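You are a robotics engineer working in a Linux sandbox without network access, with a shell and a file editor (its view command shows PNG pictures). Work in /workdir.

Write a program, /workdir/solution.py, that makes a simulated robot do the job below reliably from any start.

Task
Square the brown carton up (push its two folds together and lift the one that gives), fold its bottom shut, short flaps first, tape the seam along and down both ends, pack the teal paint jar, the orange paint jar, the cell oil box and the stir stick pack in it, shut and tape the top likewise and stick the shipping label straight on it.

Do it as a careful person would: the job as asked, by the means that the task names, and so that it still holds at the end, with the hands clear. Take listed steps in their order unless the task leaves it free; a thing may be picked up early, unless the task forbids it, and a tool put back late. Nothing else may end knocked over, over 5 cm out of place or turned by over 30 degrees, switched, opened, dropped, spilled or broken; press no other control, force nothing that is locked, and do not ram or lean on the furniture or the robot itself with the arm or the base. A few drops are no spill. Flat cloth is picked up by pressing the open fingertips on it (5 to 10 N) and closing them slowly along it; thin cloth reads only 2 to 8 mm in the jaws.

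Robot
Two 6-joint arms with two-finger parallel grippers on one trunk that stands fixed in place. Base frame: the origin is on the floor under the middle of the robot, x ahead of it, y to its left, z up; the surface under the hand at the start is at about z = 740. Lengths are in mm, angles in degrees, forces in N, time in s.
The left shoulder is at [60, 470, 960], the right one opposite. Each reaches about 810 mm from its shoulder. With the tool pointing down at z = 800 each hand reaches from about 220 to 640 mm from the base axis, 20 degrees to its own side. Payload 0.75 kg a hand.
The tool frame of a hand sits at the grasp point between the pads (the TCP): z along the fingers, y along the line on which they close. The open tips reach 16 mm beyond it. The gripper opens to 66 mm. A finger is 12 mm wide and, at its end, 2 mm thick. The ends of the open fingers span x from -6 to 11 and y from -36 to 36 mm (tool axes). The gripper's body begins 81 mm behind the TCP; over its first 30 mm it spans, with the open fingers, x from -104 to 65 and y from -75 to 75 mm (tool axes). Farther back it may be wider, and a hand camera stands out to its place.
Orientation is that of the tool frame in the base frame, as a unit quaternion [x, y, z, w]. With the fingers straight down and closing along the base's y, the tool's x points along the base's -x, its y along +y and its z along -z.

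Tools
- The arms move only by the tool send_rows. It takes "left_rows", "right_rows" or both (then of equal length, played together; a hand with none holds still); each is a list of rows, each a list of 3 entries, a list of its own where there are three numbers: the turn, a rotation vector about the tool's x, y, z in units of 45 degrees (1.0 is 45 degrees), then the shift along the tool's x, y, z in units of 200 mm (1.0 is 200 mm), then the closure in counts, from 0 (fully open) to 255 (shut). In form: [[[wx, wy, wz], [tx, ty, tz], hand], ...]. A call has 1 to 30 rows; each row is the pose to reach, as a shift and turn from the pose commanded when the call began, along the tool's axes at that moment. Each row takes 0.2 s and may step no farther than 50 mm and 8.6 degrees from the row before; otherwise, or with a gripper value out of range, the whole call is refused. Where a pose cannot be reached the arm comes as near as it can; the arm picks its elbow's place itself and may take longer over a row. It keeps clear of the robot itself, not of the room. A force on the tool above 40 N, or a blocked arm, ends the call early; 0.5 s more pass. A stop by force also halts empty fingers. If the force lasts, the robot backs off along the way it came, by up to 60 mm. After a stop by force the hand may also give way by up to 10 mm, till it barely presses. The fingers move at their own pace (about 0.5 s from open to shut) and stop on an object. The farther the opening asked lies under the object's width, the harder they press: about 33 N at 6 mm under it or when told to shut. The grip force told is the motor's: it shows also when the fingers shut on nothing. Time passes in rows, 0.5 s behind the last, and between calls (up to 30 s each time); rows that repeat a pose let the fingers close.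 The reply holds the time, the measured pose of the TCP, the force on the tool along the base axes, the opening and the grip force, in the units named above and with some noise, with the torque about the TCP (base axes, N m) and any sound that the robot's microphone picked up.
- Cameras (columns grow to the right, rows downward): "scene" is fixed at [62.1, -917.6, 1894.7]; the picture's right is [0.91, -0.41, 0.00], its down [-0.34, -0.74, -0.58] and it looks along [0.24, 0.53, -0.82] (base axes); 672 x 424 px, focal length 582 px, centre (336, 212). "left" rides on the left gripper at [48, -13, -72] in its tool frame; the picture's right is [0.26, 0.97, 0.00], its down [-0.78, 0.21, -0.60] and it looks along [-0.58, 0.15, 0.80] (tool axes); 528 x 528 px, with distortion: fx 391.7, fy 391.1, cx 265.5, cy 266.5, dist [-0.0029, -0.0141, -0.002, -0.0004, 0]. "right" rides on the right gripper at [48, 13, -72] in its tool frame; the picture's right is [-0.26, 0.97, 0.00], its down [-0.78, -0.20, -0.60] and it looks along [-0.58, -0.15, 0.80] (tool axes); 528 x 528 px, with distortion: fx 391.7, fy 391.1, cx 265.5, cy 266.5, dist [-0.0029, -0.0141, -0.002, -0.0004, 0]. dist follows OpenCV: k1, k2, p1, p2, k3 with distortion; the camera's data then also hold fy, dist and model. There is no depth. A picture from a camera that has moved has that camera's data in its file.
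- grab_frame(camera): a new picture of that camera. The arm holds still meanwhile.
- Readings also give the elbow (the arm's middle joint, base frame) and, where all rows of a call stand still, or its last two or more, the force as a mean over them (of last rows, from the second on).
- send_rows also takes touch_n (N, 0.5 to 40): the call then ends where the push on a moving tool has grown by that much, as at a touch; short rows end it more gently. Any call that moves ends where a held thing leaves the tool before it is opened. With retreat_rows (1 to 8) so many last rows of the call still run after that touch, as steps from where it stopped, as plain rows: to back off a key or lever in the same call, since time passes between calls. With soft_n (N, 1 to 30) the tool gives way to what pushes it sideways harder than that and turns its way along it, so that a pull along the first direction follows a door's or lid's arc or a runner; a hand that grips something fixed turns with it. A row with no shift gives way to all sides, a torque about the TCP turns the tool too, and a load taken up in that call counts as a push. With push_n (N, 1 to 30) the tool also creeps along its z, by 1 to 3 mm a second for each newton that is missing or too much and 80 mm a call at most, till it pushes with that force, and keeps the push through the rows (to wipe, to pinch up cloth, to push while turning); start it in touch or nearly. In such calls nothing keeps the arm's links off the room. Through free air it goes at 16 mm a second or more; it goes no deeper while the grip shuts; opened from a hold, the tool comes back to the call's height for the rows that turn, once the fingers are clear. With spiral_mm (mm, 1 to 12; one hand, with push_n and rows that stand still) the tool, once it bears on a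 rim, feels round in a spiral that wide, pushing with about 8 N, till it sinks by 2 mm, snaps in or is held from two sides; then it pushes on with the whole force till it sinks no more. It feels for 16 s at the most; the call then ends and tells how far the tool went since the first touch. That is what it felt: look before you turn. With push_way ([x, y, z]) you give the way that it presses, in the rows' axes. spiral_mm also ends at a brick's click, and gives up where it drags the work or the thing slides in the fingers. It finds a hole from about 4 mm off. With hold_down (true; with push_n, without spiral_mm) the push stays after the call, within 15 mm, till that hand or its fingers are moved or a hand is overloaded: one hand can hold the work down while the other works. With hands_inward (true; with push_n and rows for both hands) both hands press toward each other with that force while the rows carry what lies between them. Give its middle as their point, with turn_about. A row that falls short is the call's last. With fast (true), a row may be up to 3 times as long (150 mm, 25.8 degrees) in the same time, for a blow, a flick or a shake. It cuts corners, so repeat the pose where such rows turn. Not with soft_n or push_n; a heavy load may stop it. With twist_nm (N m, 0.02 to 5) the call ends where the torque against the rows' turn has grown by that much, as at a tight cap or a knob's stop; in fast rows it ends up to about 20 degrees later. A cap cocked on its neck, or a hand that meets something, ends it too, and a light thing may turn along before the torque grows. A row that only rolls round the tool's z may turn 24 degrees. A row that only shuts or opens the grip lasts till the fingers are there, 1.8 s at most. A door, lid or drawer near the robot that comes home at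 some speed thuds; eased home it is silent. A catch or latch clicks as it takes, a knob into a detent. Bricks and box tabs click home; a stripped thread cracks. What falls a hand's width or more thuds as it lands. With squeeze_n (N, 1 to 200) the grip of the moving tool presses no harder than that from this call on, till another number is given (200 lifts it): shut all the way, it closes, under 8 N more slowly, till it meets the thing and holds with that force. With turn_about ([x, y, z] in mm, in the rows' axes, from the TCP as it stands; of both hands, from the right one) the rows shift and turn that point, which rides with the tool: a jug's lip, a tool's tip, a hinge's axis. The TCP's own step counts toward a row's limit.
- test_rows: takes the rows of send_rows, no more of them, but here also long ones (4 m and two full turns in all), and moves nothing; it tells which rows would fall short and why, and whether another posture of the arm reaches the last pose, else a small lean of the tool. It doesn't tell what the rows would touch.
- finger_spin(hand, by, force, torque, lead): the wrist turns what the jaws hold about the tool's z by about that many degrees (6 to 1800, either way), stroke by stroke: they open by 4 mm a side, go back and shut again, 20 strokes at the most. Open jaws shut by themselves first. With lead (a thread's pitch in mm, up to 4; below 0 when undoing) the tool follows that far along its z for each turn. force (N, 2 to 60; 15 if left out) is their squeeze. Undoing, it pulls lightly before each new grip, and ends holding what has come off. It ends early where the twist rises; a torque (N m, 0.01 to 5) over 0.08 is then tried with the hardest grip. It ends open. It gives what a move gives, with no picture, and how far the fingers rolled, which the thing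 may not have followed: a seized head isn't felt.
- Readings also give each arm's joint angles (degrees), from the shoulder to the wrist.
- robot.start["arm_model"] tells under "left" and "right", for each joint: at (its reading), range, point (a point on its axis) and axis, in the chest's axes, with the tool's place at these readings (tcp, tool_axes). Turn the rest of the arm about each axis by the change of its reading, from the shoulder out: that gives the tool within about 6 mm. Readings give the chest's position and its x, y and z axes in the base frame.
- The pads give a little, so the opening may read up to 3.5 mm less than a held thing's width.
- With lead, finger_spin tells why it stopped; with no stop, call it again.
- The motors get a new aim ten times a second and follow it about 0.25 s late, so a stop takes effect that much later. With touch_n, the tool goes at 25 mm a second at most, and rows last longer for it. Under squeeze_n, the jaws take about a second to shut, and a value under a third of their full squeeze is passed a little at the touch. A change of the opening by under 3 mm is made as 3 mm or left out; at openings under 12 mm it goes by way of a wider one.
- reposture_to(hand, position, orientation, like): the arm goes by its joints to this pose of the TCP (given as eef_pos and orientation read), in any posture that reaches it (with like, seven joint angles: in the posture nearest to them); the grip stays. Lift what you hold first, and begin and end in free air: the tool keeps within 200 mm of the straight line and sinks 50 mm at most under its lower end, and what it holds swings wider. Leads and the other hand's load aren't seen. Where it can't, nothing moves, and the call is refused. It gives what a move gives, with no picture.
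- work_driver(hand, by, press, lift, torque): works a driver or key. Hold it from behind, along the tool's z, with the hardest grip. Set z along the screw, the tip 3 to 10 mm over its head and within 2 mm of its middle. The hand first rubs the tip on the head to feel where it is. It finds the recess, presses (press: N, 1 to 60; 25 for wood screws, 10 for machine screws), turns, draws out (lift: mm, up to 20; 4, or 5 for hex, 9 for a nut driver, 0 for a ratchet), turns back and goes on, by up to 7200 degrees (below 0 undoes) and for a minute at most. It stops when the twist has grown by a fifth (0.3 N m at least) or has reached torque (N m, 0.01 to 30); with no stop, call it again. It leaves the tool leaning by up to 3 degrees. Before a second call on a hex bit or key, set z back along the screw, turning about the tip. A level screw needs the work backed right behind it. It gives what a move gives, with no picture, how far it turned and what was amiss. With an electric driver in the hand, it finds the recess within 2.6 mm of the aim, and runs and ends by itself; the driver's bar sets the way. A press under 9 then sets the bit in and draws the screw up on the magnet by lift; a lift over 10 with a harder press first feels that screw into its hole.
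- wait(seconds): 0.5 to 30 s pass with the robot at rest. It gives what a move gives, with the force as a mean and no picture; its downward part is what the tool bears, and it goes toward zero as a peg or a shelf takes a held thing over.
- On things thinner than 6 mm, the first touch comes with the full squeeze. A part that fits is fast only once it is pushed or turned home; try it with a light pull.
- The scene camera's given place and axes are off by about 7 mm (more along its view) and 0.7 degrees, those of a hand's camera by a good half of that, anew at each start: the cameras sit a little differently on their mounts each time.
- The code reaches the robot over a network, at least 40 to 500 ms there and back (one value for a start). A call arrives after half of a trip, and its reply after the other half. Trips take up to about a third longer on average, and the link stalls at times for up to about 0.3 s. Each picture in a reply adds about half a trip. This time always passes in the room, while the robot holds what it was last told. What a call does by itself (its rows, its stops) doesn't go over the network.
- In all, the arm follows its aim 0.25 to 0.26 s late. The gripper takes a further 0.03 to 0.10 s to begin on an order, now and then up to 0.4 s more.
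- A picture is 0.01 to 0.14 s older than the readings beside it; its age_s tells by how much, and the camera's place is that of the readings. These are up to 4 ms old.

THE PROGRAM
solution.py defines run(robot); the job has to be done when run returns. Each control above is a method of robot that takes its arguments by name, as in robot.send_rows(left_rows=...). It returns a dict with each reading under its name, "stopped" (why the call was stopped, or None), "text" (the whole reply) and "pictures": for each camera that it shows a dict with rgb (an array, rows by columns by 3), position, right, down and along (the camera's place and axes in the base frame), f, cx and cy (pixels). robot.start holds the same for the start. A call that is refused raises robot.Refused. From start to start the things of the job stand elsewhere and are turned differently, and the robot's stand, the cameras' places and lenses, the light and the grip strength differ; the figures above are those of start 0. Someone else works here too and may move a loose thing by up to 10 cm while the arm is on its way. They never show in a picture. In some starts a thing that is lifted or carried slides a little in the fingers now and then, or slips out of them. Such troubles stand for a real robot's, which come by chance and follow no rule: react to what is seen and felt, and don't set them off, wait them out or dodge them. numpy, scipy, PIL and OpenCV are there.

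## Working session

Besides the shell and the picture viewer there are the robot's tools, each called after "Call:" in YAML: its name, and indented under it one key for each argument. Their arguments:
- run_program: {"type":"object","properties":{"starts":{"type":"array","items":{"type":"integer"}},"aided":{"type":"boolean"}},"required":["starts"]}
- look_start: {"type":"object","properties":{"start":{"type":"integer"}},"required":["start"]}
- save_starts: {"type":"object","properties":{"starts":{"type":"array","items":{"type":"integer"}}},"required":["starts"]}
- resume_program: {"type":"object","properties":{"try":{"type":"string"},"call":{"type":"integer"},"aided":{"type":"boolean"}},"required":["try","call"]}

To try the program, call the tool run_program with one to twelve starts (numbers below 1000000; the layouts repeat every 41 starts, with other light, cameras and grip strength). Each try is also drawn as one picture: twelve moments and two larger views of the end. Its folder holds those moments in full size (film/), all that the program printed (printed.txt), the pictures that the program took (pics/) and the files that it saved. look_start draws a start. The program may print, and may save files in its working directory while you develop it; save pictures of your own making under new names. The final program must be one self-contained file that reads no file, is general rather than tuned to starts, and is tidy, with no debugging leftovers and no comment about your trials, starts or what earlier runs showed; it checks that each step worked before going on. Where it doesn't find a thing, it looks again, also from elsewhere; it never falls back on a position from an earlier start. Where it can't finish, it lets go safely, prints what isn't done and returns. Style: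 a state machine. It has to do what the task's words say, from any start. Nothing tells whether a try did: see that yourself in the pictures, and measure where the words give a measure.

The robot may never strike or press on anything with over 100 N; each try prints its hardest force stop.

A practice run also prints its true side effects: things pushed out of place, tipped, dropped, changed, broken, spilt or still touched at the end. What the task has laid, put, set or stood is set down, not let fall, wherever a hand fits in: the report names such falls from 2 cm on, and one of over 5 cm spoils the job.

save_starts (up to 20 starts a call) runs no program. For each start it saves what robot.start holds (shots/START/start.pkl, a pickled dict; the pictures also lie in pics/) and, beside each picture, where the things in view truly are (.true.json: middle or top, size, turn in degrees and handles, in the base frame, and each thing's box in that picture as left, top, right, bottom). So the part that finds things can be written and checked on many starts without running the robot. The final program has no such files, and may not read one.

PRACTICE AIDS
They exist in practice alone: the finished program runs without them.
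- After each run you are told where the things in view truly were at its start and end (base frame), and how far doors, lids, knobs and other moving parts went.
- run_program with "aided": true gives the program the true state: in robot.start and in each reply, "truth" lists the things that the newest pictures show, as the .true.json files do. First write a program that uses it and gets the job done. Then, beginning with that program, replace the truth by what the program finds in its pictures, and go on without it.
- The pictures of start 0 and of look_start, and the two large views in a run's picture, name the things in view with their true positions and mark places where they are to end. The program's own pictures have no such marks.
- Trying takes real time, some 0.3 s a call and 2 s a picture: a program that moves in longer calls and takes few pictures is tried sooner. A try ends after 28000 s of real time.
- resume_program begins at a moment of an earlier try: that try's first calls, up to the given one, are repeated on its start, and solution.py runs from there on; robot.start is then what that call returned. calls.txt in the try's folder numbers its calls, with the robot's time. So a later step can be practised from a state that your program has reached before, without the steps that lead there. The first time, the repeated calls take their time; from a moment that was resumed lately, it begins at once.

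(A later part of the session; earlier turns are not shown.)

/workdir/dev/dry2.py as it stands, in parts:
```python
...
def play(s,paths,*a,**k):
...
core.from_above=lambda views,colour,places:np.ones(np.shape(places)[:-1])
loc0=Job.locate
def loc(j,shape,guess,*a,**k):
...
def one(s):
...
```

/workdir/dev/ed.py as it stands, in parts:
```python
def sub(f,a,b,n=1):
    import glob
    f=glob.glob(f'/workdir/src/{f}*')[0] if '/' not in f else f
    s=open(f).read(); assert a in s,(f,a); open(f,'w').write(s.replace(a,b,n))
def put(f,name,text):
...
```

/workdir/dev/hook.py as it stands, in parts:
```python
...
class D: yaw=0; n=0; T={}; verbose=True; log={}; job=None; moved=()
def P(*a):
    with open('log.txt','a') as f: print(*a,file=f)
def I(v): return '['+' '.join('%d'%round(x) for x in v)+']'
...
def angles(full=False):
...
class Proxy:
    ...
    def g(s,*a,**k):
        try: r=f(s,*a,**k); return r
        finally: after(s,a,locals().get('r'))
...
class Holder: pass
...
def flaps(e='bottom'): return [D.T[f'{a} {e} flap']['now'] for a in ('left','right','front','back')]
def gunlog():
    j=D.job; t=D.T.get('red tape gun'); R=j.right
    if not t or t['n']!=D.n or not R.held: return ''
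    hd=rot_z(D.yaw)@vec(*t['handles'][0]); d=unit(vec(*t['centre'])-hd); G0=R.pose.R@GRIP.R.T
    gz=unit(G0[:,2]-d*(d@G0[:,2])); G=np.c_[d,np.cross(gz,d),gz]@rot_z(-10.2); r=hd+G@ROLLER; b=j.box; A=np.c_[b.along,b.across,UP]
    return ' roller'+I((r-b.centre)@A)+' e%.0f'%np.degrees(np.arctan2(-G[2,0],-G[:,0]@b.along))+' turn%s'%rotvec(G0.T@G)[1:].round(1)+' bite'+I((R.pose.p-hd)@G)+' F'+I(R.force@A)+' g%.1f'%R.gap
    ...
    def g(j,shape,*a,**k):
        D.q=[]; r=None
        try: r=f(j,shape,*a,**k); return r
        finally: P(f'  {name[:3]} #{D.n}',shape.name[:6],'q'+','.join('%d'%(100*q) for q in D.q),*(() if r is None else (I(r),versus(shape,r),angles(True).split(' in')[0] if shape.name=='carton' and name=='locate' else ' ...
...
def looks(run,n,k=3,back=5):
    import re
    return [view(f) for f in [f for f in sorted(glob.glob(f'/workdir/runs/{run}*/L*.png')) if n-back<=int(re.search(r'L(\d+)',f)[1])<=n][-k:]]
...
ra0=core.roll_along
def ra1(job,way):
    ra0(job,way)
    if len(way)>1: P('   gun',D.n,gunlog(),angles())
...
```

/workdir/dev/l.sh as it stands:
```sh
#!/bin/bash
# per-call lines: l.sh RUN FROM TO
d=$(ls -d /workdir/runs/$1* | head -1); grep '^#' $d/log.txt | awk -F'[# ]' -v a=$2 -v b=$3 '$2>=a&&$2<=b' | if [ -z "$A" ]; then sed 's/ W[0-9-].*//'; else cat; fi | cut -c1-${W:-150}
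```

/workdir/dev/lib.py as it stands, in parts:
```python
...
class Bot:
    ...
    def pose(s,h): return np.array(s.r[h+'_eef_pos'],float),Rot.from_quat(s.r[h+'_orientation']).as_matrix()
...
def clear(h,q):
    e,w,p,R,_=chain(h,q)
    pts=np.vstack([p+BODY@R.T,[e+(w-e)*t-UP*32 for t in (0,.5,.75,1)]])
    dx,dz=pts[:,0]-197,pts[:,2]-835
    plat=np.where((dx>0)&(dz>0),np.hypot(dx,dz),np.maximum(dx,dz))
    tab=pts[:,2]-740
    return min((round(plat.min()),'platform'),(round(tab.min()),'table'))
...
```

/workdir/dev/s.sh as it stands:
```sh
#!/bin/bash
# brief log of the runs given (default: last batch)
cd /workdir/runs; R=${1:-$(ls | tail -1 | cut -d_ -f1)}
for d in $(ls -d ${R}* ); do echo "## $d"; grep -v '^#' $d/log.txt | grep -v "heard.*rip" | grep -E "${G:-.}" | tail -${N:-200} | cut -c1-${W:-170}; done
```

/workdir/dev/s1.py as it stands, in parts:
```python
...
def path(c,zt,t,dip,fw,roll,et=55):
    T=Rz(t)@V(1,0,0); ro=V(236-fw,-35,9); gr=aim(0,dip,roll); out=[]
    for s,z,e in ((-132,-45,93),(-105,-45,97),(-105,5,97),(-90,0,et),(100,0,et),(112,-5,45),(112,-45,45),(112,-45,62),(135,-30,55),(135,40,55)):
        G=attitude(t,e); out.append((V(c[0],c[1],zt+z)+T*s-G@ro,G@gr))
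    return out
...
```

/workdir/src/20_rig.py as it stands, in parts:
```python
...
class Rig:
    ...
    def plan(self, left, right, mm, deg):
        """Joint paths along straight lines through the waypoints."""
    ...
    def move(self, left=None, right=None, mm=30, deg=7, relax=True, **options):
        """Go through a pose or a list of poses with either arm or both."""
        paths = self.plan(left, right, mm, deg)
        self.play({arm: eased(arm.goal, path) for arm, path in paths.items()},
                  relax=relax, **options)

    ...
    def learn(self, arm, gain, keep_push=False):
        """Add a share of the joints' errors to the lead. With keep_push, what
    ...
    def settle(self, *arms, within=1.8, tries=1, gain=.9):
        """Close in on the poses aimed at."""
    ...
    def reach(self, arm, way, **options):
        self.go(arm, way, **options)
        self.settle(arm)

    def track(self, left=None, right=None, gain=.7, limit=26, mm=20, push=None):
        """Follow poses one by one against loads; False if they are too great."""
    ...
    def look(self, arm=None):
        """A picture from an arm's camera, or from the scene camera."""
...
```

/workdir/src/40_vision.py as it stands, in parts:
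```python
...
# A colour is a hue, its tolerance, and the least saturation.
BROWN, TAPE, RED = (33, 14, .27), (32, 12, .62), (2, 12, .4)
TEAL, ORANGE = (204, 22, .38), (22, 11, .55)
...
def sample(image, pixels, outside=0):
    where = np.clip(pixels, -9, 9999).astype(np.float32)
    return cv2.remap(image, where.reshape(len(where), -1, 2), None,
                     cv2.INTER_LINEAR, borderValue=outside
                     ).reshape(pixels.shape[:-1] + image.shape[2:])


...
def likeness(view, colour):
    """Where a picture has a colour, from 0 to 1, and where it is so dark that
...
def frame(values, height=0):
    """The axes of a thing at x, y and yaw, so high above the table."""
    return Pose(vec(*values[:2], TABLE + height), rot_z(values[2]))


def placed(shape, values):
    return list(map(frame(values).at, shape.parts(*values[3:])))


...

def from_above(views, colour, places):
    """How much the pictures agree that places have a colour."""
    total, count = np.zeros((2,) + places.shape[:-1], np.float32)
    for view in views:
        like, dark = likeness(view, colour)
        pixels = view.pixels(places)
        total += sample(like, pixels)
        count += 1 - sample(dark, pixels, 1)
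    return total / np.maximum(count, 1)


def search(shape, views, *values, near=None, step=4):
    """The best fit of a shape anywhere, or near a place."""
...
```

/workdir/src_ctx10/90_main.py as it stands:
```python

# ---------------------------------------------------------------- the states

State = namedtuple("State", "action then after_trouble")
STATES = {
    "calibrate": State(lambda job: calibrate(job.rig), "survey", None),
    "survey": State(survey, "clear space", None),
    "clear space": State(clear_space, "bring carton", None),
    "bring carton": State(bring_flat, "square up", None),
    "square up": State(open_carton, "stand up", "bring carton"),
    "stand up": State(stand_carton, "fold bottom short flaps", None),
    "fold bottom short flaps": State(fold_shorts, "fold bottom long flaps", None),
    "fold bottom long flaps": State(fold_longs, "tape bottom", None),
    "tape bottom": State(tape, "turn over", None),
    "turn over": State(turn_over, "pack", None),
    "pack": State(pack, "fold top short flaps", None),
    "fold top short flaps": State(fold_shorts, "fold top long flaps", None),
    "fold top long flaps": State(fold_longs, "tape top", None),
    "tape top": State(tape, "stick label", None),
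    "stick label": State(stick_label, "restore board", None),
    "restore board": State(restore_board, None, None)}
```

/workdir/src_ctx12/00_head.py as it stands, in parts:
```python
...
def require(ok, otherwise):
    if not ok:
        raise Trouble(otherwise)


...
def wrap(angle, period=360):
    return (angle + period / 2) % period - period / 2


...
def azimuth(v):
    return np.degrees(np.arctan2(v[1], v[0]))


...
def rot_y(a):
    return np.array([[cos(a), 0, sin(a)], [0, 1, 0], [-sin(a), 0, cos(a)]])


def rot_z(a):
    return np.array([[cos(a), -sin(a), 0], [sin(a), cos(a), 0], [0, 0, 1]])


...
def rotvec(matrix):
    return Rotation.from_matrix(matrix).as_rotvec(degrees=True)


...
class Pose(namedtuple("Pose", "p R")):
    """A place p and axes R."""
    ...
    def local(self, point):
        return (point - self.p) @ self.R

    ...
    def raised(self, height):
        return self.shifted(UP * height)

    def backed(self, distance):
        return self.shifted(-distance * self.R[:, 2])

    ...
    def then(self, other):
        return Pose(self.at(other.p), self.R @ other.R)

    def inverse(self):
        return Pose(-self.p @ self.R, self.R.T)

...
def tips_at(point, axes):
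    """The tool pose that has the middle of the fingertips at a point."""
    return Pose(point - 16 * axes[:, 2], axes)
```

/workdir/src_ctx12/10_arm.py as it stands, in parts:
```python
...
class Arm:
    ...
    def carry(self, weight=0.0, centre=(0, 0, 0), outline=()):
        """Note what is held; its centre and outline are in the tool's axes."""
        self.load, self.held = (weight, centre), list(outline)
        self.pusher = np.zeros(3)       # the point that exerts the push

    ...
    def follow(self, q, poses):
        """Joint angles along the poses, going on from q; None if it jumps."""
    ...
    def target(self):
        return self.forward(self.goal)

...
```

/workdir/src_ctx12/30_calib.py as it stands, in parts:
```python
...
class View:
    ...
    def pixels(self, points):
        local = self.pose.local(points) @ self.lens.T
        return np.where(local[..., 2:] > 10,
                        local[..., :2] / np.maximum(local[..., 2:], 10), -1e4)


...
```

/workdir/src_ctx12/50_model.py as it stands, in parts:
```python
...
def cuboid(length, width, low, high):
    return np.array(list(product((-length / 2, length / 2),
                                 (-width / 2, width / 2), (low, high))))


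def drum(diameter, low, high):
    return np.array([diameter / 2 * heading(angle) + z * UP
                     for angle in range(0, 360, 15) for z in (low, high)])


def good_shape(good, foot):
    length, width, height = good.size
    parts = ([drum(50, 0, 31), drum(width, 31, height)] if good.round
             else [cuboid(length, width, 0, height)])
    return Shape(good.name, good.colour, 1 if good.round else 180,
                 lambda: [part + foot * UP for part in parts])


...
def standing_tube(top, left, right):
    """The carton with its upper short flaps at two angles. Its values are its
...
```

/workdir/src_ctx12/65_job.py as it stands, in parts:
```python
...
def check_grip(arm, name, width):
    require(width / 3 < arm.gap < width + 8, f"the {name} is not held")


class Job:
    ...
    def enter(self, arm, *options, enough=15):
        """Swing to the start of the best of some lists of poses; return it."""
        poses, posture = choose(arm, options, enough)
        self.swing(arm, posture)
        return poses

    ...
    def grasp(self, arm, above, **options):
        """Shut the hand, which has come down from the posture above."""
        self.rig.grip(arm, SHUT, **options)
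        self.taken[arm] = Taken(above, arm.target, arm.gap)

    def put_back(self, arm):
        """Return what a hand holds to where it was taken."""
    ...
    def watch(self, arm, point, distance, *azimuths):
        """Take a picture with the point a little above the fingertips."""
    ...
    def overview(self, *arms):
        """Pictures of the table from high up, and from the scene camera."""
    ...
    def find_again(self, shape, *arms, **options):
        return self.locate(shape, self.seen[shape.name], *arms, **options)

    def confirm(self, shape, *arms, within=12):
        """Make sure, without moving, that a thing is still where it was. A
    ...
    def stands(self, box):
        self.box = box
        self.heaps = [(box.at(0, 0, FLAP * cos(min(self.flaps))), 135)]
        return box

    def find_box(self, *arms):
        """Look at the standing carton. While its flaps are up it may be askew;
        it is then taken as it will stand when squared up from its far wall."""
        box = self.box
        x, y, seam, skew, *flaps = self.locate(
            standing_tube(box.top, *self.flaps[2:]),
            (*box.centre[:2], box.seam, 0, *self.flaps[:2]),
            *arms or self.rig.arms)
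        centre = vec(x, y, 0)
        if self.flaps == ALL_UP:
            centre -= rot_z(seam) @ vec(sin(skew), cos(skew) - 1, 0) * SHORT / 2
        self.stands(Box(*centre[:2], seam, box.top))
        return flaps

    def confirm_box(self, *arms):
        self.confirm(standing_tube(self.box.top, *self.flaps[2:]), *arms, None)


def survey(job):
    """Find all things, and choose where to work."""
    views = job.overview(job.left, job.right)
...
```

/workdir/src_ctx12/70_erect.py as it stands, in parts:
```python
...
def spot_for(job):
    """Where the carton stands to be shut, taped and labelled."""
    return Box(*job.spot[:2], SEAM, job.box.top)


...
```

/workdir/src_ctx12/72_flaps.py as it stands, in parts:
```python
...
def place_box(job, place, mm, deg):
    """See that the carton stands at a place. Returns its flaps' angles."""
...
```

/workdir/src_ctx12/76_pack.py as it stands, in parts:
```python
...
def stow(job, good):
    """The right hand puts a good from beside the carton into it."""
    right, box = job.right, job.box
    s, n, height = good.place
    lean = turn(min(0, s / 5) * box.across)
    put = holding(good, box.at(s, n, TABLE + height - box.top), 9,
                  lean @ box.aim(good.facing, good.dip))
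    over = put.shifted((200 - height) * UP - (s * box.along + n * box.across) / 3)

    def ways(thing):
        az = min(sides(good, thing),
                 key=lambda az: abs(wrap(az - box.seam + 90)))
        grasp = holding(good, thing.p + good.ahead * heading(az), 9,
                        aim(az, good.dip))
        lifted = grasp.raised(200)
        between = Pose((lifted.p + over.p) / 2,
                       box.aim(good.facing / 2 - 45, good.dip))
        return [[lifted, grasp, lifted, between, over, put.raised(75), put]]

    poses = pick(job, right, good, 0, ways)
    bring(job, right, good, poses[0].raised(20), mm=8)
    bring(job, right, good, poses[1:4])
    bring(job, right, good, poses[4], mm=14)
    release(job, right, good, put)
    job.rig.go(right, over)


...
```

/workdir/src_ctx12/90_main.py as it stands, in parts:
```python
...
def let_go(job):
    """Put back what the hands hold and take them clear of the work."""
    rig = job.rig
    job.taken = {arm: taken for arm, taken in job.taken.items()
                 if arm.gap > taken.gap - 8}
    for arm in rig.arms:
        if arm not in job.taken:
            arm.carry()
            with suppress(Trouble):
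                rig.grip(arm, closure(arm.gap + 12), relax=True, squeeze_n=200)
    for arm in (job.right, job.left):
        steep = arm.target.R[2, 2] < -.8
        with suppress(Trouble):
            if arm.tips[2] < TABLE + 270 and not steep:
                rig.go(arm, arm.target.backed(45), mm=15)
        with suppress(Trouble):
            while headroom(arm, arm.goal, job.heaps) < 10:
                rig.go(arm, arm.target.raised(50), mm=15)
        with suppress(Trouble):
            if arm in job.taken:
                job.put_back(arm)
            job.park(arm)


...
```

View /workdir/dev/a.png

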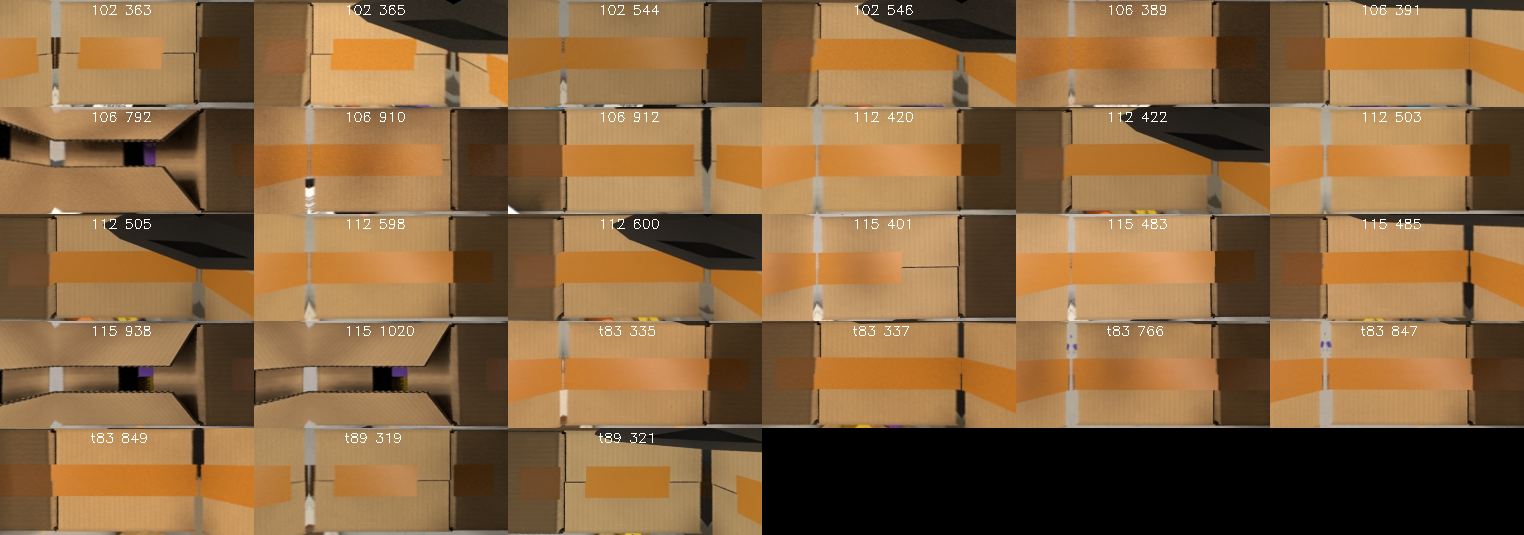

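```bash
cd /workdir && cat > src/74_tape.py <<'EOF'
# ---------------------------------------------------------------- taping

ROLLER = vec(236, -35, 0)       # in the gun's axes, from its handle's middle
HANDLE = 24
BITE = vec(40, 0, -4)
GRIP = Pose(vec(39, 0, -6), aim(0, 37, 180))    # once the gun has drooped
GUN_OUTLINE = [(x, y, z) for z in (-29, 29) for x, y in (
    (248, -35), (236, -47), (189, 25), (173, 64), (134, 80), (95, 64))]
ROLL_AND_STRIP = (drum(108, -24, 24) + (131, 26, 0), np.vstack([
    drum(24, -24, 24) + ROLLER, cuboid(1, 1, -24, 24) + (160, 20, 0)]))

# The roller's way: s, h, the handle's slope, how far the gun yields in the
# grip, the lean of the surface's normal toward the left end, and the force.
READY = ((-165, 50, 90), (-165, 10, 90), (-150, -40, 93), (-136, -64, 93))
NEAR_END = ((-120, -66, 93, 1, -90, 1), (-119, -62, 93, 6.5, -90, 6),
            (-119, -44, 93, 6.5, -90, 6), (-119, -26, 93, 6.5, -90, 6),
            (-119, -10, 93, 6.5, -90, 6), (-121, -8, 92, 1, -90, 0),
            (-120, 8, 87, 1, -90, 0), (-112, 18, 80, 1, 0, 0),
            (-102, 17, 75, 1, 0, 0), (-101, 10, 74, 1, 0, 13),
            (-82, 10, 70, 1, 0, 13), (-55, 10, 66, 2, 0, 13))
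ALONG = ((-25, 10, 66, 2, 0, 13), (10, 10, 65, 2, 0, 13), (45, 10, 63, 2, 0, 13),
         (75, 10, 60, 3, 0, 12), (100, 10, 57, 3, 0, 12))
FAR_END = ((102, 15, 55, 0, 0, 0), (122, 13, 51, 0, 0, 0),
           (128, 2, 48, 0, 0, 0), (126, -12, 45, 0, 0, 0),
           (119, -13, 42, -2, 90, 1), (119, -13, 41, -5.5, 90, 6),
           (119, -30, 41, -5.5, 90, 6), (119, -48, 41, -5.5, 90, 6),
           (119, -70, 41, -5.5, 90, 6))
CUT = ((119, -70, 52, -5.5, 90, 5), (122, -70, 60, -5.5, 90, 5),
       (125, -70, 68, -5.5, 90, 5))
AWAY = ((148, -60, 64), (142, 45, 72), (-60, 70, 68))


def take_gun(job):
    """Lift the gun in a light grip, so that it droops until its handle bears
    against the palm, and only then hold it fast."""
    rig, right = job.rig, job.right
    gun = frame(job.find_again(GUN, right, distance=360), HANDLE_HEIGHT)
    right.grip = OPEN
    poses = job.enter(right, *[
        [bite.raised(110), bite.raised(22), bite]
        for off in (0, 5, -5, 10, -10)
        for bite in [gun.then(Pose(BITE, aim(off, 55, 180)))]], enough=5)
    job.confirm(GUN, right)
    above = right.goal
    rig.reach(right, poses[1], mm=20)
    rig.track(right=[poses[2].raised(8), poses[2]])
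    job.grasp(right, above, squeeze_n=16)
    right.carry(4.3, GRIP.local(vec(115, 10, 0)), GRIP.local(vec(*GUN_OUTLINE)))
    rig.go(right, poses[0], mm=12)
    rig.grip(right, SHUT, squeeze_n=200)
    check_grip(right, GUN.name, HANDLE)


def sight_gun(job):
    """The right hand's pose in the gun's axes, as the left camera sees it."""
    def grip(tilt, x, z):
        return Pose(GRIP.p + (x, 0, z), rot_y(tilt) @ GRIP.R)

    def parts(*slip):
        gun = job.right.pose.raised(-TABLE).then(grip(*slip).inverse())
        return list(map(gun.at, ROLL_AND_STRIP))

    shape = Shape("tape", TAPE, 360, parts, play=(2, 2, .01))
    views = [job.rig.look(job.left)]
    quality, values = best_of(fit(shape, (0, 0, 0, tilt, 0, 0), views, 35, 99)
                              for tilt in (0, -5, 4))
    require(quality > .35 and abs(values[3]) < 9, "the gun sits badly in the hand")
    return grip(*values[3:])


def rolling(box, grip, s, h, slope, lag=0):
    """The hand's pose that has the roller over the seam and the handle rising
    ahead by a slope, when the gun yields in the grip by the angle lag."""
    def axes(angle):
        down = -cos(angle) * box.along - sin(angle) * UP
        return np.c_[down, np.cross(down, box.across), -box.across]

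    return Pose(box.at(s, 0, h) - axes(slope) @ (ROLLER - grip.p),
                axes(slope + lag) @ grip.R)


def roll_along(job, grip, way):
    rig, right, box = job.rig, job.right, job.box
    right.pusher = grip.local(ROLLER)
    for *key, lean, force in way:
        normal = sin(lean) * box.along + cos(lean) * UP
        rig.play(rig.plan(None, rolling(box, grip, *key), 6, 2.5),
                 push={right: -force * normal})
        require(right.lag < 20, "the gun is caught")
        rig.learn(right, .35, keep_push=True)


def seam_holds(box):
    """The left hand's options to press both long flaps down with open jaws, and
    then to make room for the gun and press on the far one."""
    return [[tips_at(box.at(62, n, h), box.aim(180, dip)) for n, h in (
        (0, 85), (0, 55), (0, 42), (0, 30), (0, 18), (0, 9), (0, 4),
        (0, 34), (75, 39))]
        + [tips_at(box.at(15, 54, h), box.aim(115, 49, roll)) for h in (30, -1)]
        for dip in (42, 34) for roll in (-90, 90)]


def hold_beside(job, way):
    rig, left = job.rig, job.left
    rig.go(left, way[0], mm=8)
    left.grip = SHUT
    rig.reach(left, way[1:3], mm=15)
    rig.go(left, way[3], mm=8, relax=False)
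    rig.move(way[3], push={left: -15 * UP}, relax=False)


def lay_tape(job):
    """Run the gun up the right end, along the seam and down the left end."""
    rig, left, right, box = job.rig, job.left, job.right, job.box

    def poses(grip, way):
        return [rolling(box, grip, *key[:4]) for key in way]

    whole = READY + NEAR_END + ALONG + FAR_END + AWAY
    left.grip = OPEN
    hold = job.enter(left, *seam_holds(box))
    rig.settle(left)
    job.enter(right, poses(GRIP, whole))
    check_grip(right, GUN.name, HANDLE)
    grip = sight_gun(job)
    require(right.follow(right.goal, poses(grip, whole)),
            "the gun sits badly in the hand")
    job.confirm_box(left)
    rig.track(left=hold[1:7])
    rig.move(hold[6], push={left: -20 * UP}, relax=False)
    rig.reach(right, poses(grip, READY[1:]), mm=14)
    roll_along(job, grip, NEAR_END)
    hold_beside(job, hold[7:])
    roll_along(job, grip, ALONG + FAR_END)
    rig.heard.clear()
    for key in CUT:
        if "snap" not in "".join(rig.heard):
            roll_along(job, grip, [key])
    rig.go(right, poses(grip, AWAY), mm=15)
    rig.go(left, left.target.backed(70))


def shows_tape(view, box, s, h):
    """Tape is redder than the card on both sides of it."""
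    red, green, _ = sample(view.rgb, view.pixels(np.array([
        [box.at(s, middle + n, h) for n in range(-9, 10, 2)]
        for middle in (0, -50, 50)]))).mean(1).T + 1
    return red[0] / green[0] > 1.045 * max(red[1:] / green[1:])


def tape(job):
    """Tape the seam along and down both ends, and see that it holds."""
    place_box(job, spot_for(job), 25, 6)
    take_gun(job)
    lay_tape(job)
    job.put_back(job.right)
    require(min(job.find_box()) > 75, "the tape does not hold the flaps down")
    box = job.box
    for arm, end in ((job.left, LEFT), (job.right, RIGHT)):
        view = job.watch(arm, box.at(end * HALF_LONG, 0, 0), 280,
                         *azimuth(-end * box.along) - vec(0, 20, 40))
        require(all(shows_tape(view, box, end * s, 0) for s in range(5, 96, 15)),
                "the tape does not cover the seam")
        require(all(shows_tape(view, box, end * HALF_LONG, h) for h in (-14, -36)),
                "the tape does not reach down both ends")


EOF
cat > /tmp/e1.py <<'EOF'
import sys; sys.path.insert(0,'/workdir/dev')
from ed import *
sub('40','''def from_above(''','''def best_of(fits):
    return max(fits, key=lambda found: found.quality)


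def from_above(''')
put('65','Job.locate','''
    def locate(self, shape, guess, *arms, distance=430, others=()):
        """Find a thing near a guess or near others, and failing that anywhere."""
        middle = np.vstack(placed(shape, guess)).mean(0)
        arms = list(filter(None, arms))
        views = [self.watch(arm, middle, distance) for arm in arms]
        views.append(self.rig.look())
        found = best_of(fit(shape, start, views) for start in (guess, *others))
        if found.quality < .6:
            found = best_of([found, search(shape, views, *guess[3:], near=guess)])
        if found.quality < SURE:
            found = search(shape, self.overview(*arms), *guess[3:])
        require(found.quality >= SURE, f"the {shape.name} is not to be seen")
        values = self.seen[shape.name] = found.values
        values[2] = guess[2] + wrap(values[2] - guess[2], shape.period)
        return values
''')
put('65','Job.find_box','''
    def find_box(self, *arms):
        """Look at the standing carton and return its long flaps' angles. While
        they are up it may be askew; it is then taken as it will stand when
        squared up from its far wall."""
        box = self.box
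        place = *box.centre[:2], box.seam, 0
        folded = self.flaps in (SPRUNG, ALL_DOWN)
        x, y, seam, skew, *flaps = self.locate(
            standing_tube(box.top, *self.flaps[2:]), place + self.flaps[:2],
            *arms or self.rig.arms,
            others=[place + (angle, angle) for angle in (45, 65, 88) if folded])
        centre = vec(x, y, 0)
        if folded:
            self.flaps = ALL_DOWN if min(flaps) > 75 else SPRUNG
        elif self.flaps == ALL_UP:
            centre -= rot_z(seam) @ vec(sin(skew), cos(skew) - 1, 0) * SHORT / 2
        self.stands(Box(*centre[:2], seam, box.top))
        return flaps
''')
sub('40','(32, 12, .62)','(32, 12, .58)')
sub('/workdir/dev/hook.py','''def ra1(job,way):
    ra0(job,way)''','''sg0=core.sight_gun
def sg1(job):
    D.q=[]; g=None
    try: g=sg0(job); return g
    finally:
        b=job.box; A=np.c_[b.along,b.across,UP]
        P('   sight',D.n,'q'+','.join('%d'%(100*q) for q in D.q),*(() if g is None else ('tilt %.1f'%rotvec(g.R@GRIP.R.T)[1],I(g.p-GRIP.p),'roller',I((job.right.pose.at(g.local(ROLLER))-b.centre-vec(*getattr(job,'dshift',(0,0)),0))@A))),'true',gunlog()[:45])
core.sight_gun=sg1
def ra1(job,grip,way):
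    ra0(job,grip,way)''')
EOF
python3 /tmp/e1.py; grep -n "TAPE\b" src/*.py; cat dev/dry2.py; cat dev/d.sh; cat src/25_route.py
```

```text
src/40_vision.py:4:BROWN, TAPE, RED = (33, 14, .27), (32, 12, .58), (2, 12, .4)
src/74_tape.py:63:    shape = Shape("tape", TAPE, 360, parts, play=(2, 2, .01))
#!/usr/bin/env python3
# usage: dry2.py [-u STATE] layouts... : kinematic run of the whole state machine with ideal vision; prints failures and small clearances
import os; os.environ['OMP_NUM_THREADS']=os.environ['OPENBLAS_NUM_THREADS']='1'
import sys,json,pickle,traceback; sys.path.insert(0,'/workdir/dev')
from core import *
import core
import layouts
SITES=json.load(open('/workdir/dev/sites.json')); R0=pickle.load(open('/workdir/shots/0/start.pkl','rb'))
class G: pass
class Fake:
    class Refused(Exception): pass
    def __init__(s): s.start=R0; s.r=dict(R0,stopped=None,heard=None,text='')
    def send_rows(s,**kw):
        G.calls+=1
        for a in G.job.rig.arms:
            h=a.name; q=a.goal; p=a.forward(q)
            s.r[h+'_eef_pos']=p.p.tolist(); s.r[h+'_orientation']=Rotation.from_matrix(p.R).as_quat().tolist(); s.r[h+'_joint angles']=np.insert(q,2,0).tolist(); s.r[h+'_ft_force']=[0,0,0]; s.r[h+'_finger_gap']=66*(1-a.grip/255)
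        return s.r
    def reposture_to(s,**kw): return s.r
    def wait(s,**kw): return s.r
def note(k,v,lim):
    if v<lim:
        fr=[x for x in traceback.extract_stack() if '/src/7' in x.filename or '/src/68' in x.filename]
        k=(f'{fr[-1].name[:9]}{fr[-1].lineno}' if fr else G.state,k); G.low[k]=min(G.low.get(k,99),v)
def boxdist(pts,pose,lo,hi):
    l=pose.local(pts); return np.maximum(vec(*lo)-l,l-vec(*hi)).max(1).min()
DENSE=np.vstack([HAND_POINTS,[(x,y,z) for x in(-22,22) for y in(-37,0,37) for z in(-81,-111)],[(-65,y,-81) for y in(-25,25)]]); DENSE=DENSE[DENSE[:,2]<0]
def points(a,q):
    g=33*(1-a.grip/255)+2; ax,pt,tool=a.links(q)
    return tool.at(np.vstack([DENSE,[(0,y*(g+t),z) for y in(-1,1) for z,t in((16,0),(-30,14))],*a.held])),np.linspace(pt[2],pt[3],6)
play0=Rig.play
def play(s,paths,*a,**k):
    j=G.job
    for i in range(len(next(iter(paths.values())))):
        P={m:points(m,paths[m][i] if m in paths else m.goal) for m in s.arms}
        (pl,fl),(pr,fr)=P.values(); d=lambda a,b:norm(a[:,None]-b,axis=2).min()
        note('arms',min(d(pl,pr),d(pl,fr)-30,d(fl,pr)-30),14)
        for m in paths:
            p=P[m][0]; n=m.name[0]
            note(n+'plat',PLATFORM.clearance(p),6); note(n+'table',p[:len(DENSE),2].min()-TABLE,6)
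            note(n+'joint',m.margin(paths[m][i]),3.5); note(n+'elbow',paths[m][i][2]-CRANK,14)
            if 'label' not in G.state: note(n+'label',boxdist(p,frame(j.seen['label']),(-57,-59,0),(86,59,76)),8)
            if not any(w in G.state for w in('pack','clear','top','label','restore')): note(n+'goods',boxdist(p,frame(j.seen[BOARD.name]),(-88,-88,0),(88,88,50)),4)
    return play0(s,paths,*a,**k)
Rig.play=play; Rig.look=lambda s,arm=None:setattr(G,'pics',G.pics+1)
core.fit=lambda shape,guess,views,*a:Fit(1,np.array(guess,float))
core.require=lambda ok,msg:None
core.shows_tape=lambda *a:True; core.table_edge=lambda v:G.edge; core.slits=lambda v,f,a:-a
core.search=lambda shape,views,*v,**k:Fit(1,G.true[shape.name].copy())
core.from_above=lambda views,colour,places:np.ones(np.shape(places)[:-1])
loc0=Job.locate
def loc(j,shape,guess,*a,**k):
    if os.environ.get('V') and G.state=='bring carton': G.path+=' '+str(np.rint(guess).astype(int))
    return loc0(j,shape,guess,*a,**k)
Job.locate=loc
def one(s):
    G.path=str(np.rint(SITES[s]['flat']).astype(int)) if os.environ.get('V') else ''
    T=layouts.layout(s); S=SITES[s]; G.edge=max(S['e']+12,228); G.calls=G.pics=0; G.low={}
    t=T.get('red tape gun') or dict(handles=[[358,-620,777]],yaw=0)
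    G.true={'flat carton':vec(*S['flat']),'order board':vec(*S['board'],5),'label':vec(*S['label']),'tape gun':vec(*t['handles'][0][:2],t['yaw'])}
    for g,p in zip(GOODS,((-50,55),(50,55),(-65,-45),(38,-45))): G.true[g.name]=vec(*frame(S['board']).at((*p,0))[:2],S['board'][2]+90*('oil' in g.name))
    j=G.job=Job(Fake()); j.seen=dict(G.true); err=''
    for a in j.rig.arms: a.goal=a.q=PARK; a.sent=a.command(PARK)
    G.state='survey'
    while G.state and G.state!=UNTIL:
        try: STATES[G.state].action(j)
        except Exception as e: err=f'FAIL {G.state}: {e!r} '+str([(f.filename.split('/')[-1][:2],f.lineno) for f in traceback.extract_tb(e.__traceback__)][1:4]); break
        G.state=STATES[G.state].then
    return f'{s} x{j.spot[0]:.0f} c{G.calls} p{G.pics} '+' '.join(f"{a}:{b}={v:.0f}" for (a,b),v in G.low.items())+' '+err+G.path
if __name__=='__main__':
    a=sys.argv[1:]; UNTIL=None
    if a[:1]==['-u']: UNTIL=a[1]; a=a[2:]
    import multiprocessing as mp
    with mp.Pool(2) as p:
        for l in p.imap(one,[int(x) for x in a] or range(41)): print(l,flush=True)
#!/bin/bash
cd /workdir; python3 dev/dry.py "$@" 2>&1 | tail -${N:-8} | cut -c1-250
# ---------------------------------------------------------------- routes

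HAND_POINTS = np.array(
    [(x, y, z) for x, half, depths in (
        (-22, 75, (-81, -111)), (22, 75, (-81, -111)), (65, 28, (-81, -111)),
        (-104, 25, (-81, -130)), (-63, 25, (-81, -130)),
        (-32, 42, (-140, -220)), (32, 42, (-140, -220)), (0, 36, (16,)))
     for y in (-half, half) for z in depths], float)
BODY_POINTS = HAND_POINTS[HAND_POINTS[:, 2] < 0]


def headroom(arm, q, heaps):
    """How far the hand and what it holds stay above the platform, the things
    on the table, the leaflet behind them, and heaps (centre, radius)."""
    points = arm.forward(q).at(np.vstack([HAND_POINTS, *arm.held]))
    floor = np.maximum(TABLE + np.where(points[:, 0] < 215, 97, 80),
                       TABLE + 2 * (points[:, 0] - 610))
    for centre, radius in heaps:
        outside = np.maximum(0, norm((points - centre)[:, :2], axis=1) - radius)
        floor = np.maximum(floor, centre[2] - 3 * outside)
    return (points[:, 2] - floor).min()


def branches(arm, poses):
    """(margin, first posture) for the ways to run through the poses."""
    dense = spread([[poses[0]] + list(poses)], 25, 6)[0]
    swept = np.vstack([pose.at(BODY_POINTS) for pose in dense])
    room = min(block.clearance(swept) for block in arm.obstacles)
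    found = []
    for q in arm.postures(poses[0]):
        path = arm.follow(q, dense)
        if path and room > 0:
            found.append((min(min(arm.margin(x), abs(x[4]) + 3,
                                  x[2] - CRANK - 5, room) for x in path), q))
    return found


def ease(arm, *options):
    """The margin with which an arm can run through the best list of poses."""
    return max([margin for poses in options
                for margin, _ in branches(arm, poses)], default=-1)


def choose(arm, options, enough=15):
    """The list of poses, and its first posture, that suits the arm best."""
    rated = [(min(margin, enough) - .02 * np.abs(q - arm.goal).sum() - .3 * i,
              i, q) for i, poses in enumerate(options)
             for margin, q in branches(arm, poses)]
    if not rated:
        raise Trouble(f"out of the {arm.name} arm's reach")
    _, i, q = max(rated, key=lambda entry: entry[0])
    return options[i], q


def route(arm, goal, heaps):
    """Postures by which the arm swings to the goal and keeps its headroom."""
    def lifted(q, by):
        return q + vec(0, -.55, -.3, 0, 0, 0) * by

    need = min(10, headroom(arm, arm.goal, heaps) - 8,
               headroom(arm, goal, heaps) - 8)
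    middle = (arm.goal + goal) / 2
    ways = [[]] + [[lifted(middle, by)] for by in (10, 20, 35)] + [
        [lifted(arm.goal, by), lifted(goal, by)] for by in (10, 20, 35, 50)]
    for way in ways:
        stops = [arm.goal] + way + [goal]
        if all(headroom(arm, q, heaps) >= need and arm.margin(q) >= 0
               for a, b in zip(stops, stops[1:])
               for q in np.linspace(a, b, 12)):
            return stops[1:]
    raise Trouble(f"no free way for the {arm.name} arm")
```

```bash
cd /workdir && sed -i 's/if arm.gap > taken.gap - 8}/if arm.gap > taken.gap \/ 2 - 2}/' src/90_main.py && G='== pack|TROUBLE|STOPPED|\[\(|heard' W=210 dev/s.sh 119 | grep -vE "SNAP|snap|tape|stand up|square" | head -70
```

```text
## 119_start102
    STOPPED 432 stopped in row 7 (right hand): the arm was blocked; the commanded pose is now the measured one
## 119_start106
== pack teal jar @418
    [('teal', '[14 44]', 743.0, 6, 80)] W89 B:90,91,90,- T:0,1,0,0
== pack orange jar @465
    [('oran', '[12 -25]', 743.0, 5, -103)] W89 B:90,-,-,90 T:0,1,0,0
== pack cell oil @513
    [('oran', '[12 -25]', 743.0, 5, -102), ('cell', '[6 -30]', 786.0, 5, -85)] W89 B:90,-,-,90 T:0,1,0,0
== pack stir sticks @560
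    [('teal', '[13 45]', 743.0, 6, 80), ('cell', '[7 -36]', 786.0, 5, -82), ('stir', '[-45 19]', 747.0, 0, -178)] W89 B:90,90,90,90 T:0,-1,0,0
    [('teal', '[11 45]', 743.0, 5, 125), ('oran', '[11 -35]', 743.0, 5, -54), ('cell', '[6 -35]', 785.0, 5, -37), ('stir', '[-47 19]', 747.0, 0, -134)] W89 B:89,89,-,90 T:91,96,0,0
## 119_start112
## 119_start115
== pack teal jar @512
    [('teal', '[18 53]', 743.0, 6, 13)] W89 B:90,-,90,90
== pack orange jar @557
    [('teal', '[18 53]', 743.0, 6, 13), ('oran', '[15 -20]', 743.0, 5, -169)] W89 B:90,-,90,90
== pack cell oil @603
    [('teal', '[17 53]', 743.0, 6, 13), ('oran', '[14 -20]', 743.0, 5, -169), ('cell', '[9 -25]', 786.0, 5, -86)] W89 B:90,-,90,90
== pack stir sticks @651
    STOPPED 692 stopped in row 8 (right hand): the force on the tool passed its limit at 40 N (the readings are from
! TROUBLE 694 pack stir sticks: stopped in row 8 (right hand): the force on the tool passed its limit at 40 N (the readings are from after the stop); the commanded pose is now the measured one ['76:181', '76:17
    [('teal', '[16 54]', 743.0, 5, 14), ('cell', '[10 -25]', 786.0, 5, -82), ('stir', '[210 6]', 740.0, 0, 6)] W89 T:-1,0,0,0
== pack stir sticks @705
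    [('teal', '[16 53]', 743.0, 5, 14), ('oran', '[13 -21]', 743.0, 5, -166), ('cell', '[14 -26]', 786.0, 5, -83), ('stir', '[-42 24]', 747.0, 0, 6)] W89 B:-,89,90,90 T:-1,-1,0,0
    [('teal', '[5 54]', 743.0, 5, 57), ('oran', '[2 -20]', 743.0, 5, -123), ('cell', '[4 -25]', 786.0, 5, -41), ('stir', '[-52 23]', 747.0, 0, 49)] W89 B:89,-,-,90 T:91,96,0,0
    STOPPED 1085 stopped in row 4 (right hand): the arm was blocked; the commanded pose is now the measured one
    STOPPED 1091 stopped in row 14 (right hand): the held thing left the tool; the commanded pose is now the measured
## 119_start82
## 119_start83
== pack teal jar @364
    [('teal', '[19 47]', 743.0, 5, 2)] W88 B:-,90,90,- T:0,0,0,1
== pack orange jar @411
    [('oran', '[18 -22]', 743.0, 5, -179)] W88 B:90,90,-,90 T:0,0,0,1
== pack cell oil @458
    STOPPED 475 stopped in row 6 (left hand): the held thing left the tool; the commanded pose is now the measured o
! TROUBLE 477 pack cell oil: stopped in row 6 (left hand): the held thing left the tool; the commanded pose is now the measured one ['76:180', '76:141', '76:103', '20:106']
    [('teal', '[19 47]', 743.0, 5, 2), ('oran', '[18 -22]', 743.0, 5, -179)] W88 T:0,0,0,1
== pack cell oil @482
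    [('cell', '[13 -28]', 786.0, 5, -85)] W88 B:90,90,90,90 T:0,0,0,1
== pack stir sticks @529
    [('teal', '[19 47]', 743.0, 5, 3), ('stir', '[-39 22]', 747.0, 0, 4)] W88 B:-,90,90,- T:0,-1,0,-
    [('teal', '[11 49]', 743.0, 5, 47), ('oran', '[14 -30]', 743.0, 5, -131), ('cell', '[10 -30]', 786.0, 5, -39), ('stir', '[-45 23]', 747.0, 0, 49)] W88 B:-,89,-,90 T:91,95,0,0
## 119_start86
## 119_start89
== pack teal jar @347
    [('teal', '[12 41]', 743.0, 5, -92)] W89 B:90,-,90,90 T:0,0,0,1
== pack orange jar @396
    [('teal', '[11 42]', 743.0, 5, -92), ('oran', '[11 -38]', 743.0, 5, 87)] W89 B:90,-,90,90 T:0,0,0,1
== pack cell oil @444
    [('teal', '[12 41]', 743.0, 5, -92), ('oran', '[12 -38]', 743.0, 5, 87), ('cell', '[6 -39]', 786.0, 5, 93)] W89 B:90,-,90,90 T:0,0,0,1
== pack stir sticks @492
    STOPPED 534 stopped in row 8 (right hand): the force on the tool passed its limit at 41 N (the readings are from
! TROUBLE 536 pack stir sticks: stopped in row 8 (right hand): the force on the tool passed its limit at 41 N (the readings are from after the stop); the commanded pose is now the measured one ['76:181', '76:17
    [('teal', '[11 41]', 743.0, 5, -91), ('oran', '[8 -38]', 743.0, 5, 89), ('cell', '[10 -39]', 786.0, 5, 96), ('stir', '[204 3]', 740.0, 0, 3)] W89 B:-,90,-,- T:0,0,0,1
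== pack stir sticks @547
    STOPPED 587 stopped in row 8 (right hand): the force on the tool passed its limit at 40 N (the readings are from
! TROUBLE 589 pack stir sticks: stopped in row 8 (right hand): the force on the tool passed its limit at 40 N (the readings are from after the stop); the commanded pose is now the measured one ['76:181', '76:17
    [('teal', '[12 41]', 743.0, 5, -90), ('oran', '[9 -39]', 743.0, 5, 90), ('cell', '[17 -41]', 787.0, 5, 100), ('stir', '[202 2]', 740.0, 0, 7)] W89 B:-,89,-,- T:0,10,0,1
== pack stir sticks @600
    STOPPED 645 stopped in row 4 (right hand): the force on the tool passed its limit at 40 N (the readings are from
! TROUBLE 647 pack stir sticks: stopped in row 4 (right hand): the force on the tool passed its limit at 40 N (the readings are from after the stop); the commanded pose is now the measured one ['76:181', '76:17
    [('teal', '[-15 36]', 743.0, 6, -80), ('cell', '[26 -45]', 747.0, 90, 105), ('stir', '[207 -3]', 740.0, 0, 9)] W89 B:-,89,-,- T:0,30,0,1
## 119_start92
## 119_start95
! TROUBLE 91 survey: the stir stick pack is not to be seen ['65:153', '65:149', '00:24']
FAILED 93 KeyError('flat carton') [('exp.py', 5)]
```

```bash
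cd /workdir && A=1 dev/l.sh 119_start89 526 537; A=1 dev/l.sh 119_start115 686 694;  A=1 dev/l.sh 119_start115 740 752; ls runs/119_start89 | grep -E "L(49|5[0-5]).*png" | tr '\n' ' '; ls runs/119_start89/pics | grep -E "^0?53[2-5]" ; sed -n '534,535p' runs/119_start89/calls.txt | cut -c1-300
```

```text
#527 r [369 -11 784] e[1 -2 -1] F[1 3 3] g58 W89 B:90,90,90,90 T:0,-,0,1
#528 r [367 -11 768] e[-1 -2 -3] F[0 -2 3] g58 W89 B:90,90,90,90 T:0,-,0,1
#529 r [369 -8 757] e[1 1 0] F[-1 0 3] g58 W89 B:90,-,90,90 T:0,-,0,1
#530 r [366 -9 755] e[-2 0 -2] F[1 1 2] g40 W89 B:90,90,90,90 T:0,-,0,1
#531 r [367 -10 777] e[-1 -1 0] F[2 4 -5] g39 W89 B:90,90,90,90 T:0,-,0,1
#532 r [378 -244 957] e[-2 2 0] F[5 5 0] g39 W89 B:-,90,90,90 T:0,0,0,1
#533 r [391 -259 854] e[-3 0 0] F[2 1 3] g39 W89 B:90,90,90,90 T:0,0,0,1
#536 r [394 -248 828] e[0 0 0] F[0 -1 -2] g39 W89 B:89,90,90,90 T:0,0,0,1
#537 l [376 468 1111] e[1 0 0] F[5 0 4] g62 W89 B:89,90,90,90 T:0,0,0,1
#686 r [358 -11 771] e[1 -1 0] F[1 1 2] g58 W89 B:90,-,-,90 T:-1,-,0,0
#687 r [355 -13 754] e[-1 -3 -3] F[-3 -7 2] g58 W89 B:90,-,-,90 T:-1,-,0,0
#688 r [357 -10 755] e[1 0 -2] F[4 9 0] g39 W89 B:90,-,-,90 T:-1,-,0,0
#689 r [355 -10 777] e[-1 0 0] F[5 8 -5] g39 W89 B:90,-,-,90 T:-1,-,0,0
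#690 r [377 -248 956] e[2 -1 -1] F[5 6 1] g39 W89 B:90,-,-,90 T:-1,0,0,0
#691 r [390 -260 853] e[0 0 -1] F[0 0 3] g39 W89 B:90,-,-,90 T:-1,0,0,0
#694 r [395 -251 829] e[0 0 0] F[0 0 -2] g39 W89 B:90,-,-,90 T:-1,0,0,0
#740 r [351 -15 768] e[-1 -2 -3] F[-2 -6 3] g58 W89 B:90,-,90,90 T:-1,-,0,0
#741 r [351 -13 756] e[0 0 -1] F[-4 -7 3] g58 W89 B:90,-,90,90 T:-1,-,0,0
#742 r [352 -10 758] e[0 3 1] F[1 3 0] g39 W89 B:90,-,90,90 T:-1,-,0,0
#743 r [352 -9 781] e[1 4 4] F[4 7 -6] g39 W89 B:90,-,90,90 T:-1,-,0,0
#744 r [378 -245 957] e[0 2 0] F[5 7 -2] g39 W89 B:90,-,90,90 T:-1,0,0,0
#745 r [391 -260 854] e[-2 0 0] F[0 1 3] g39 W89 B:90,-,90,90 T:-1,0,0,0
#746 r [392 -259 800] e[0 0 -1] F[0 1 3] g39 W89 B:90,-,90,90 T:-1,0,0,0
#747 r [391 -259 790] e[-1 0 1] F[1 1 3] g39 W89 B:90,-,90,90 T:-1,0,0,0
#748 r [397 -259 785] e[5 0 6] F[0 -2 12] g39 W89 B:89,-,90,90 T:-1,-2,0,0
#749 r [399 -259 785] e[6 0 6] F[2 -1 10] g49 W89 B:89,-,90,90 T:-1,-2,0,0
#750 r [394 -260 808] e[1 -1 -1] F[1 0 -6] g49 W89 B:89,-,90,90 T:-1,-1,0,0
#751 r [377 -249 957] e[0 -2 0] F[1 1 -6] g49 W89 B:89,-,90,90 T:-1,-1,0,0
L493_right.png L495_left.png L497_right.png L498_scene.png L500_left.png L501_scene.png L505_left.png L521_right.png L522_scene.png L526_right.png L548_right.png L550_left.png L552_right.png L553_scene.png L555_left.png L556_scene.png L559_left.png 534 972.9 s send_rows
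535 973.7 s reposture_to
```

```bash
cd /workdir && sed -i 's|lean = turn(min(0, s / 5) \* box.across)|lean = turn(min(0, s / 3) * box.across)|' src/76_pack.py && cd dev && cat > t.py <<'EOF'
from hook import *
V=looks('119_start95',91,12,60); V=[v for v in V if v.state=='survey']; print([v.file[-10:] for v in V])
t=[x for v in V for x in v.truth if 'stir' in x['name']][0]; print(t)
sh=good_shape(GOODS[3],BOARD_TOP)
print(search(sh,V)); g=(*t['centre'][:2],t['yaw']); print(fit(sh,g,V))
tiles=[]
for v in V:
    c=v.pixels(vec(*t['centre'])[None])[0].astype(int)
    if min(c)>20 and c[0]<v.rgb.shape[1]-20 and c[1]<v.rgb.shape[0]-20:
        print(v.file[-10:],fit(sh,g,[v],20,99),v.grey)
        cut=lambda im:cv2.getRectSubPix(im,(170,170),tuple(map(float,c)))
        tiles.append(np.vstack([cut(v.rgb[:,:,::-1].copy()),cv2.cvtColor((255*cut(likeness(v,YELLOW)[0].astype(np.float32))).astype(np.uint8),cv2.COLOR_GRAY2BGR)]))
cv2.imwrite('a.png',cv2.resize(np.hstack(tiles),None,fx=1.5,fy=1.5))
EOF
python3 t.py
```

```text
['/L071_left', '/L073_left', 'L076_right', 'L078_right', 'L080_right', 'L082_scene', 'L084_right', 'L087_right', '/L090_left']
{'name': 'stir stick pack', 'centre': [np.float64(441.0), np.float64(108.0), np.float64(761.0)], 'size': [105.0, 40.0, 26.0], 'yaw': 95.0, 'tilt': 0, 'foot_top_z': [748.0, 774.0], 'fixed': 1, 'n': 71}
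Fit(quality=np.float64(0.2727272727272727), values=array([595.1, 259.5,  54.4]))
Fit(quality=np.float64(0.7681818181818182), values=array([441.3, 105.8,  95.2]))
/L071_left Fit(quality=np.float64(0.8163265306122449), values=array([442.8, 105. ,  95.5])) [174. 155. 138.]
/L073_left Fit(quality=np.float64(0.7837837837837838), values=array([441.1, 105.5,  95.1])) [174. 155. 138.]
L080_right Fit(quality=np.float64(0.8), values=array([441.1, 107. ,  95.6])) [162. 145. 129.]
L082_scene Fit(quality=np.float64(0.0), values=array([441., 108.,  95.])) [65. 58. 49.]
/L090_left Fit(quality=np.float64(0.8873239436619719), values=array([441.4, 105.9,  95.1])) [174. 155. 138.]
```

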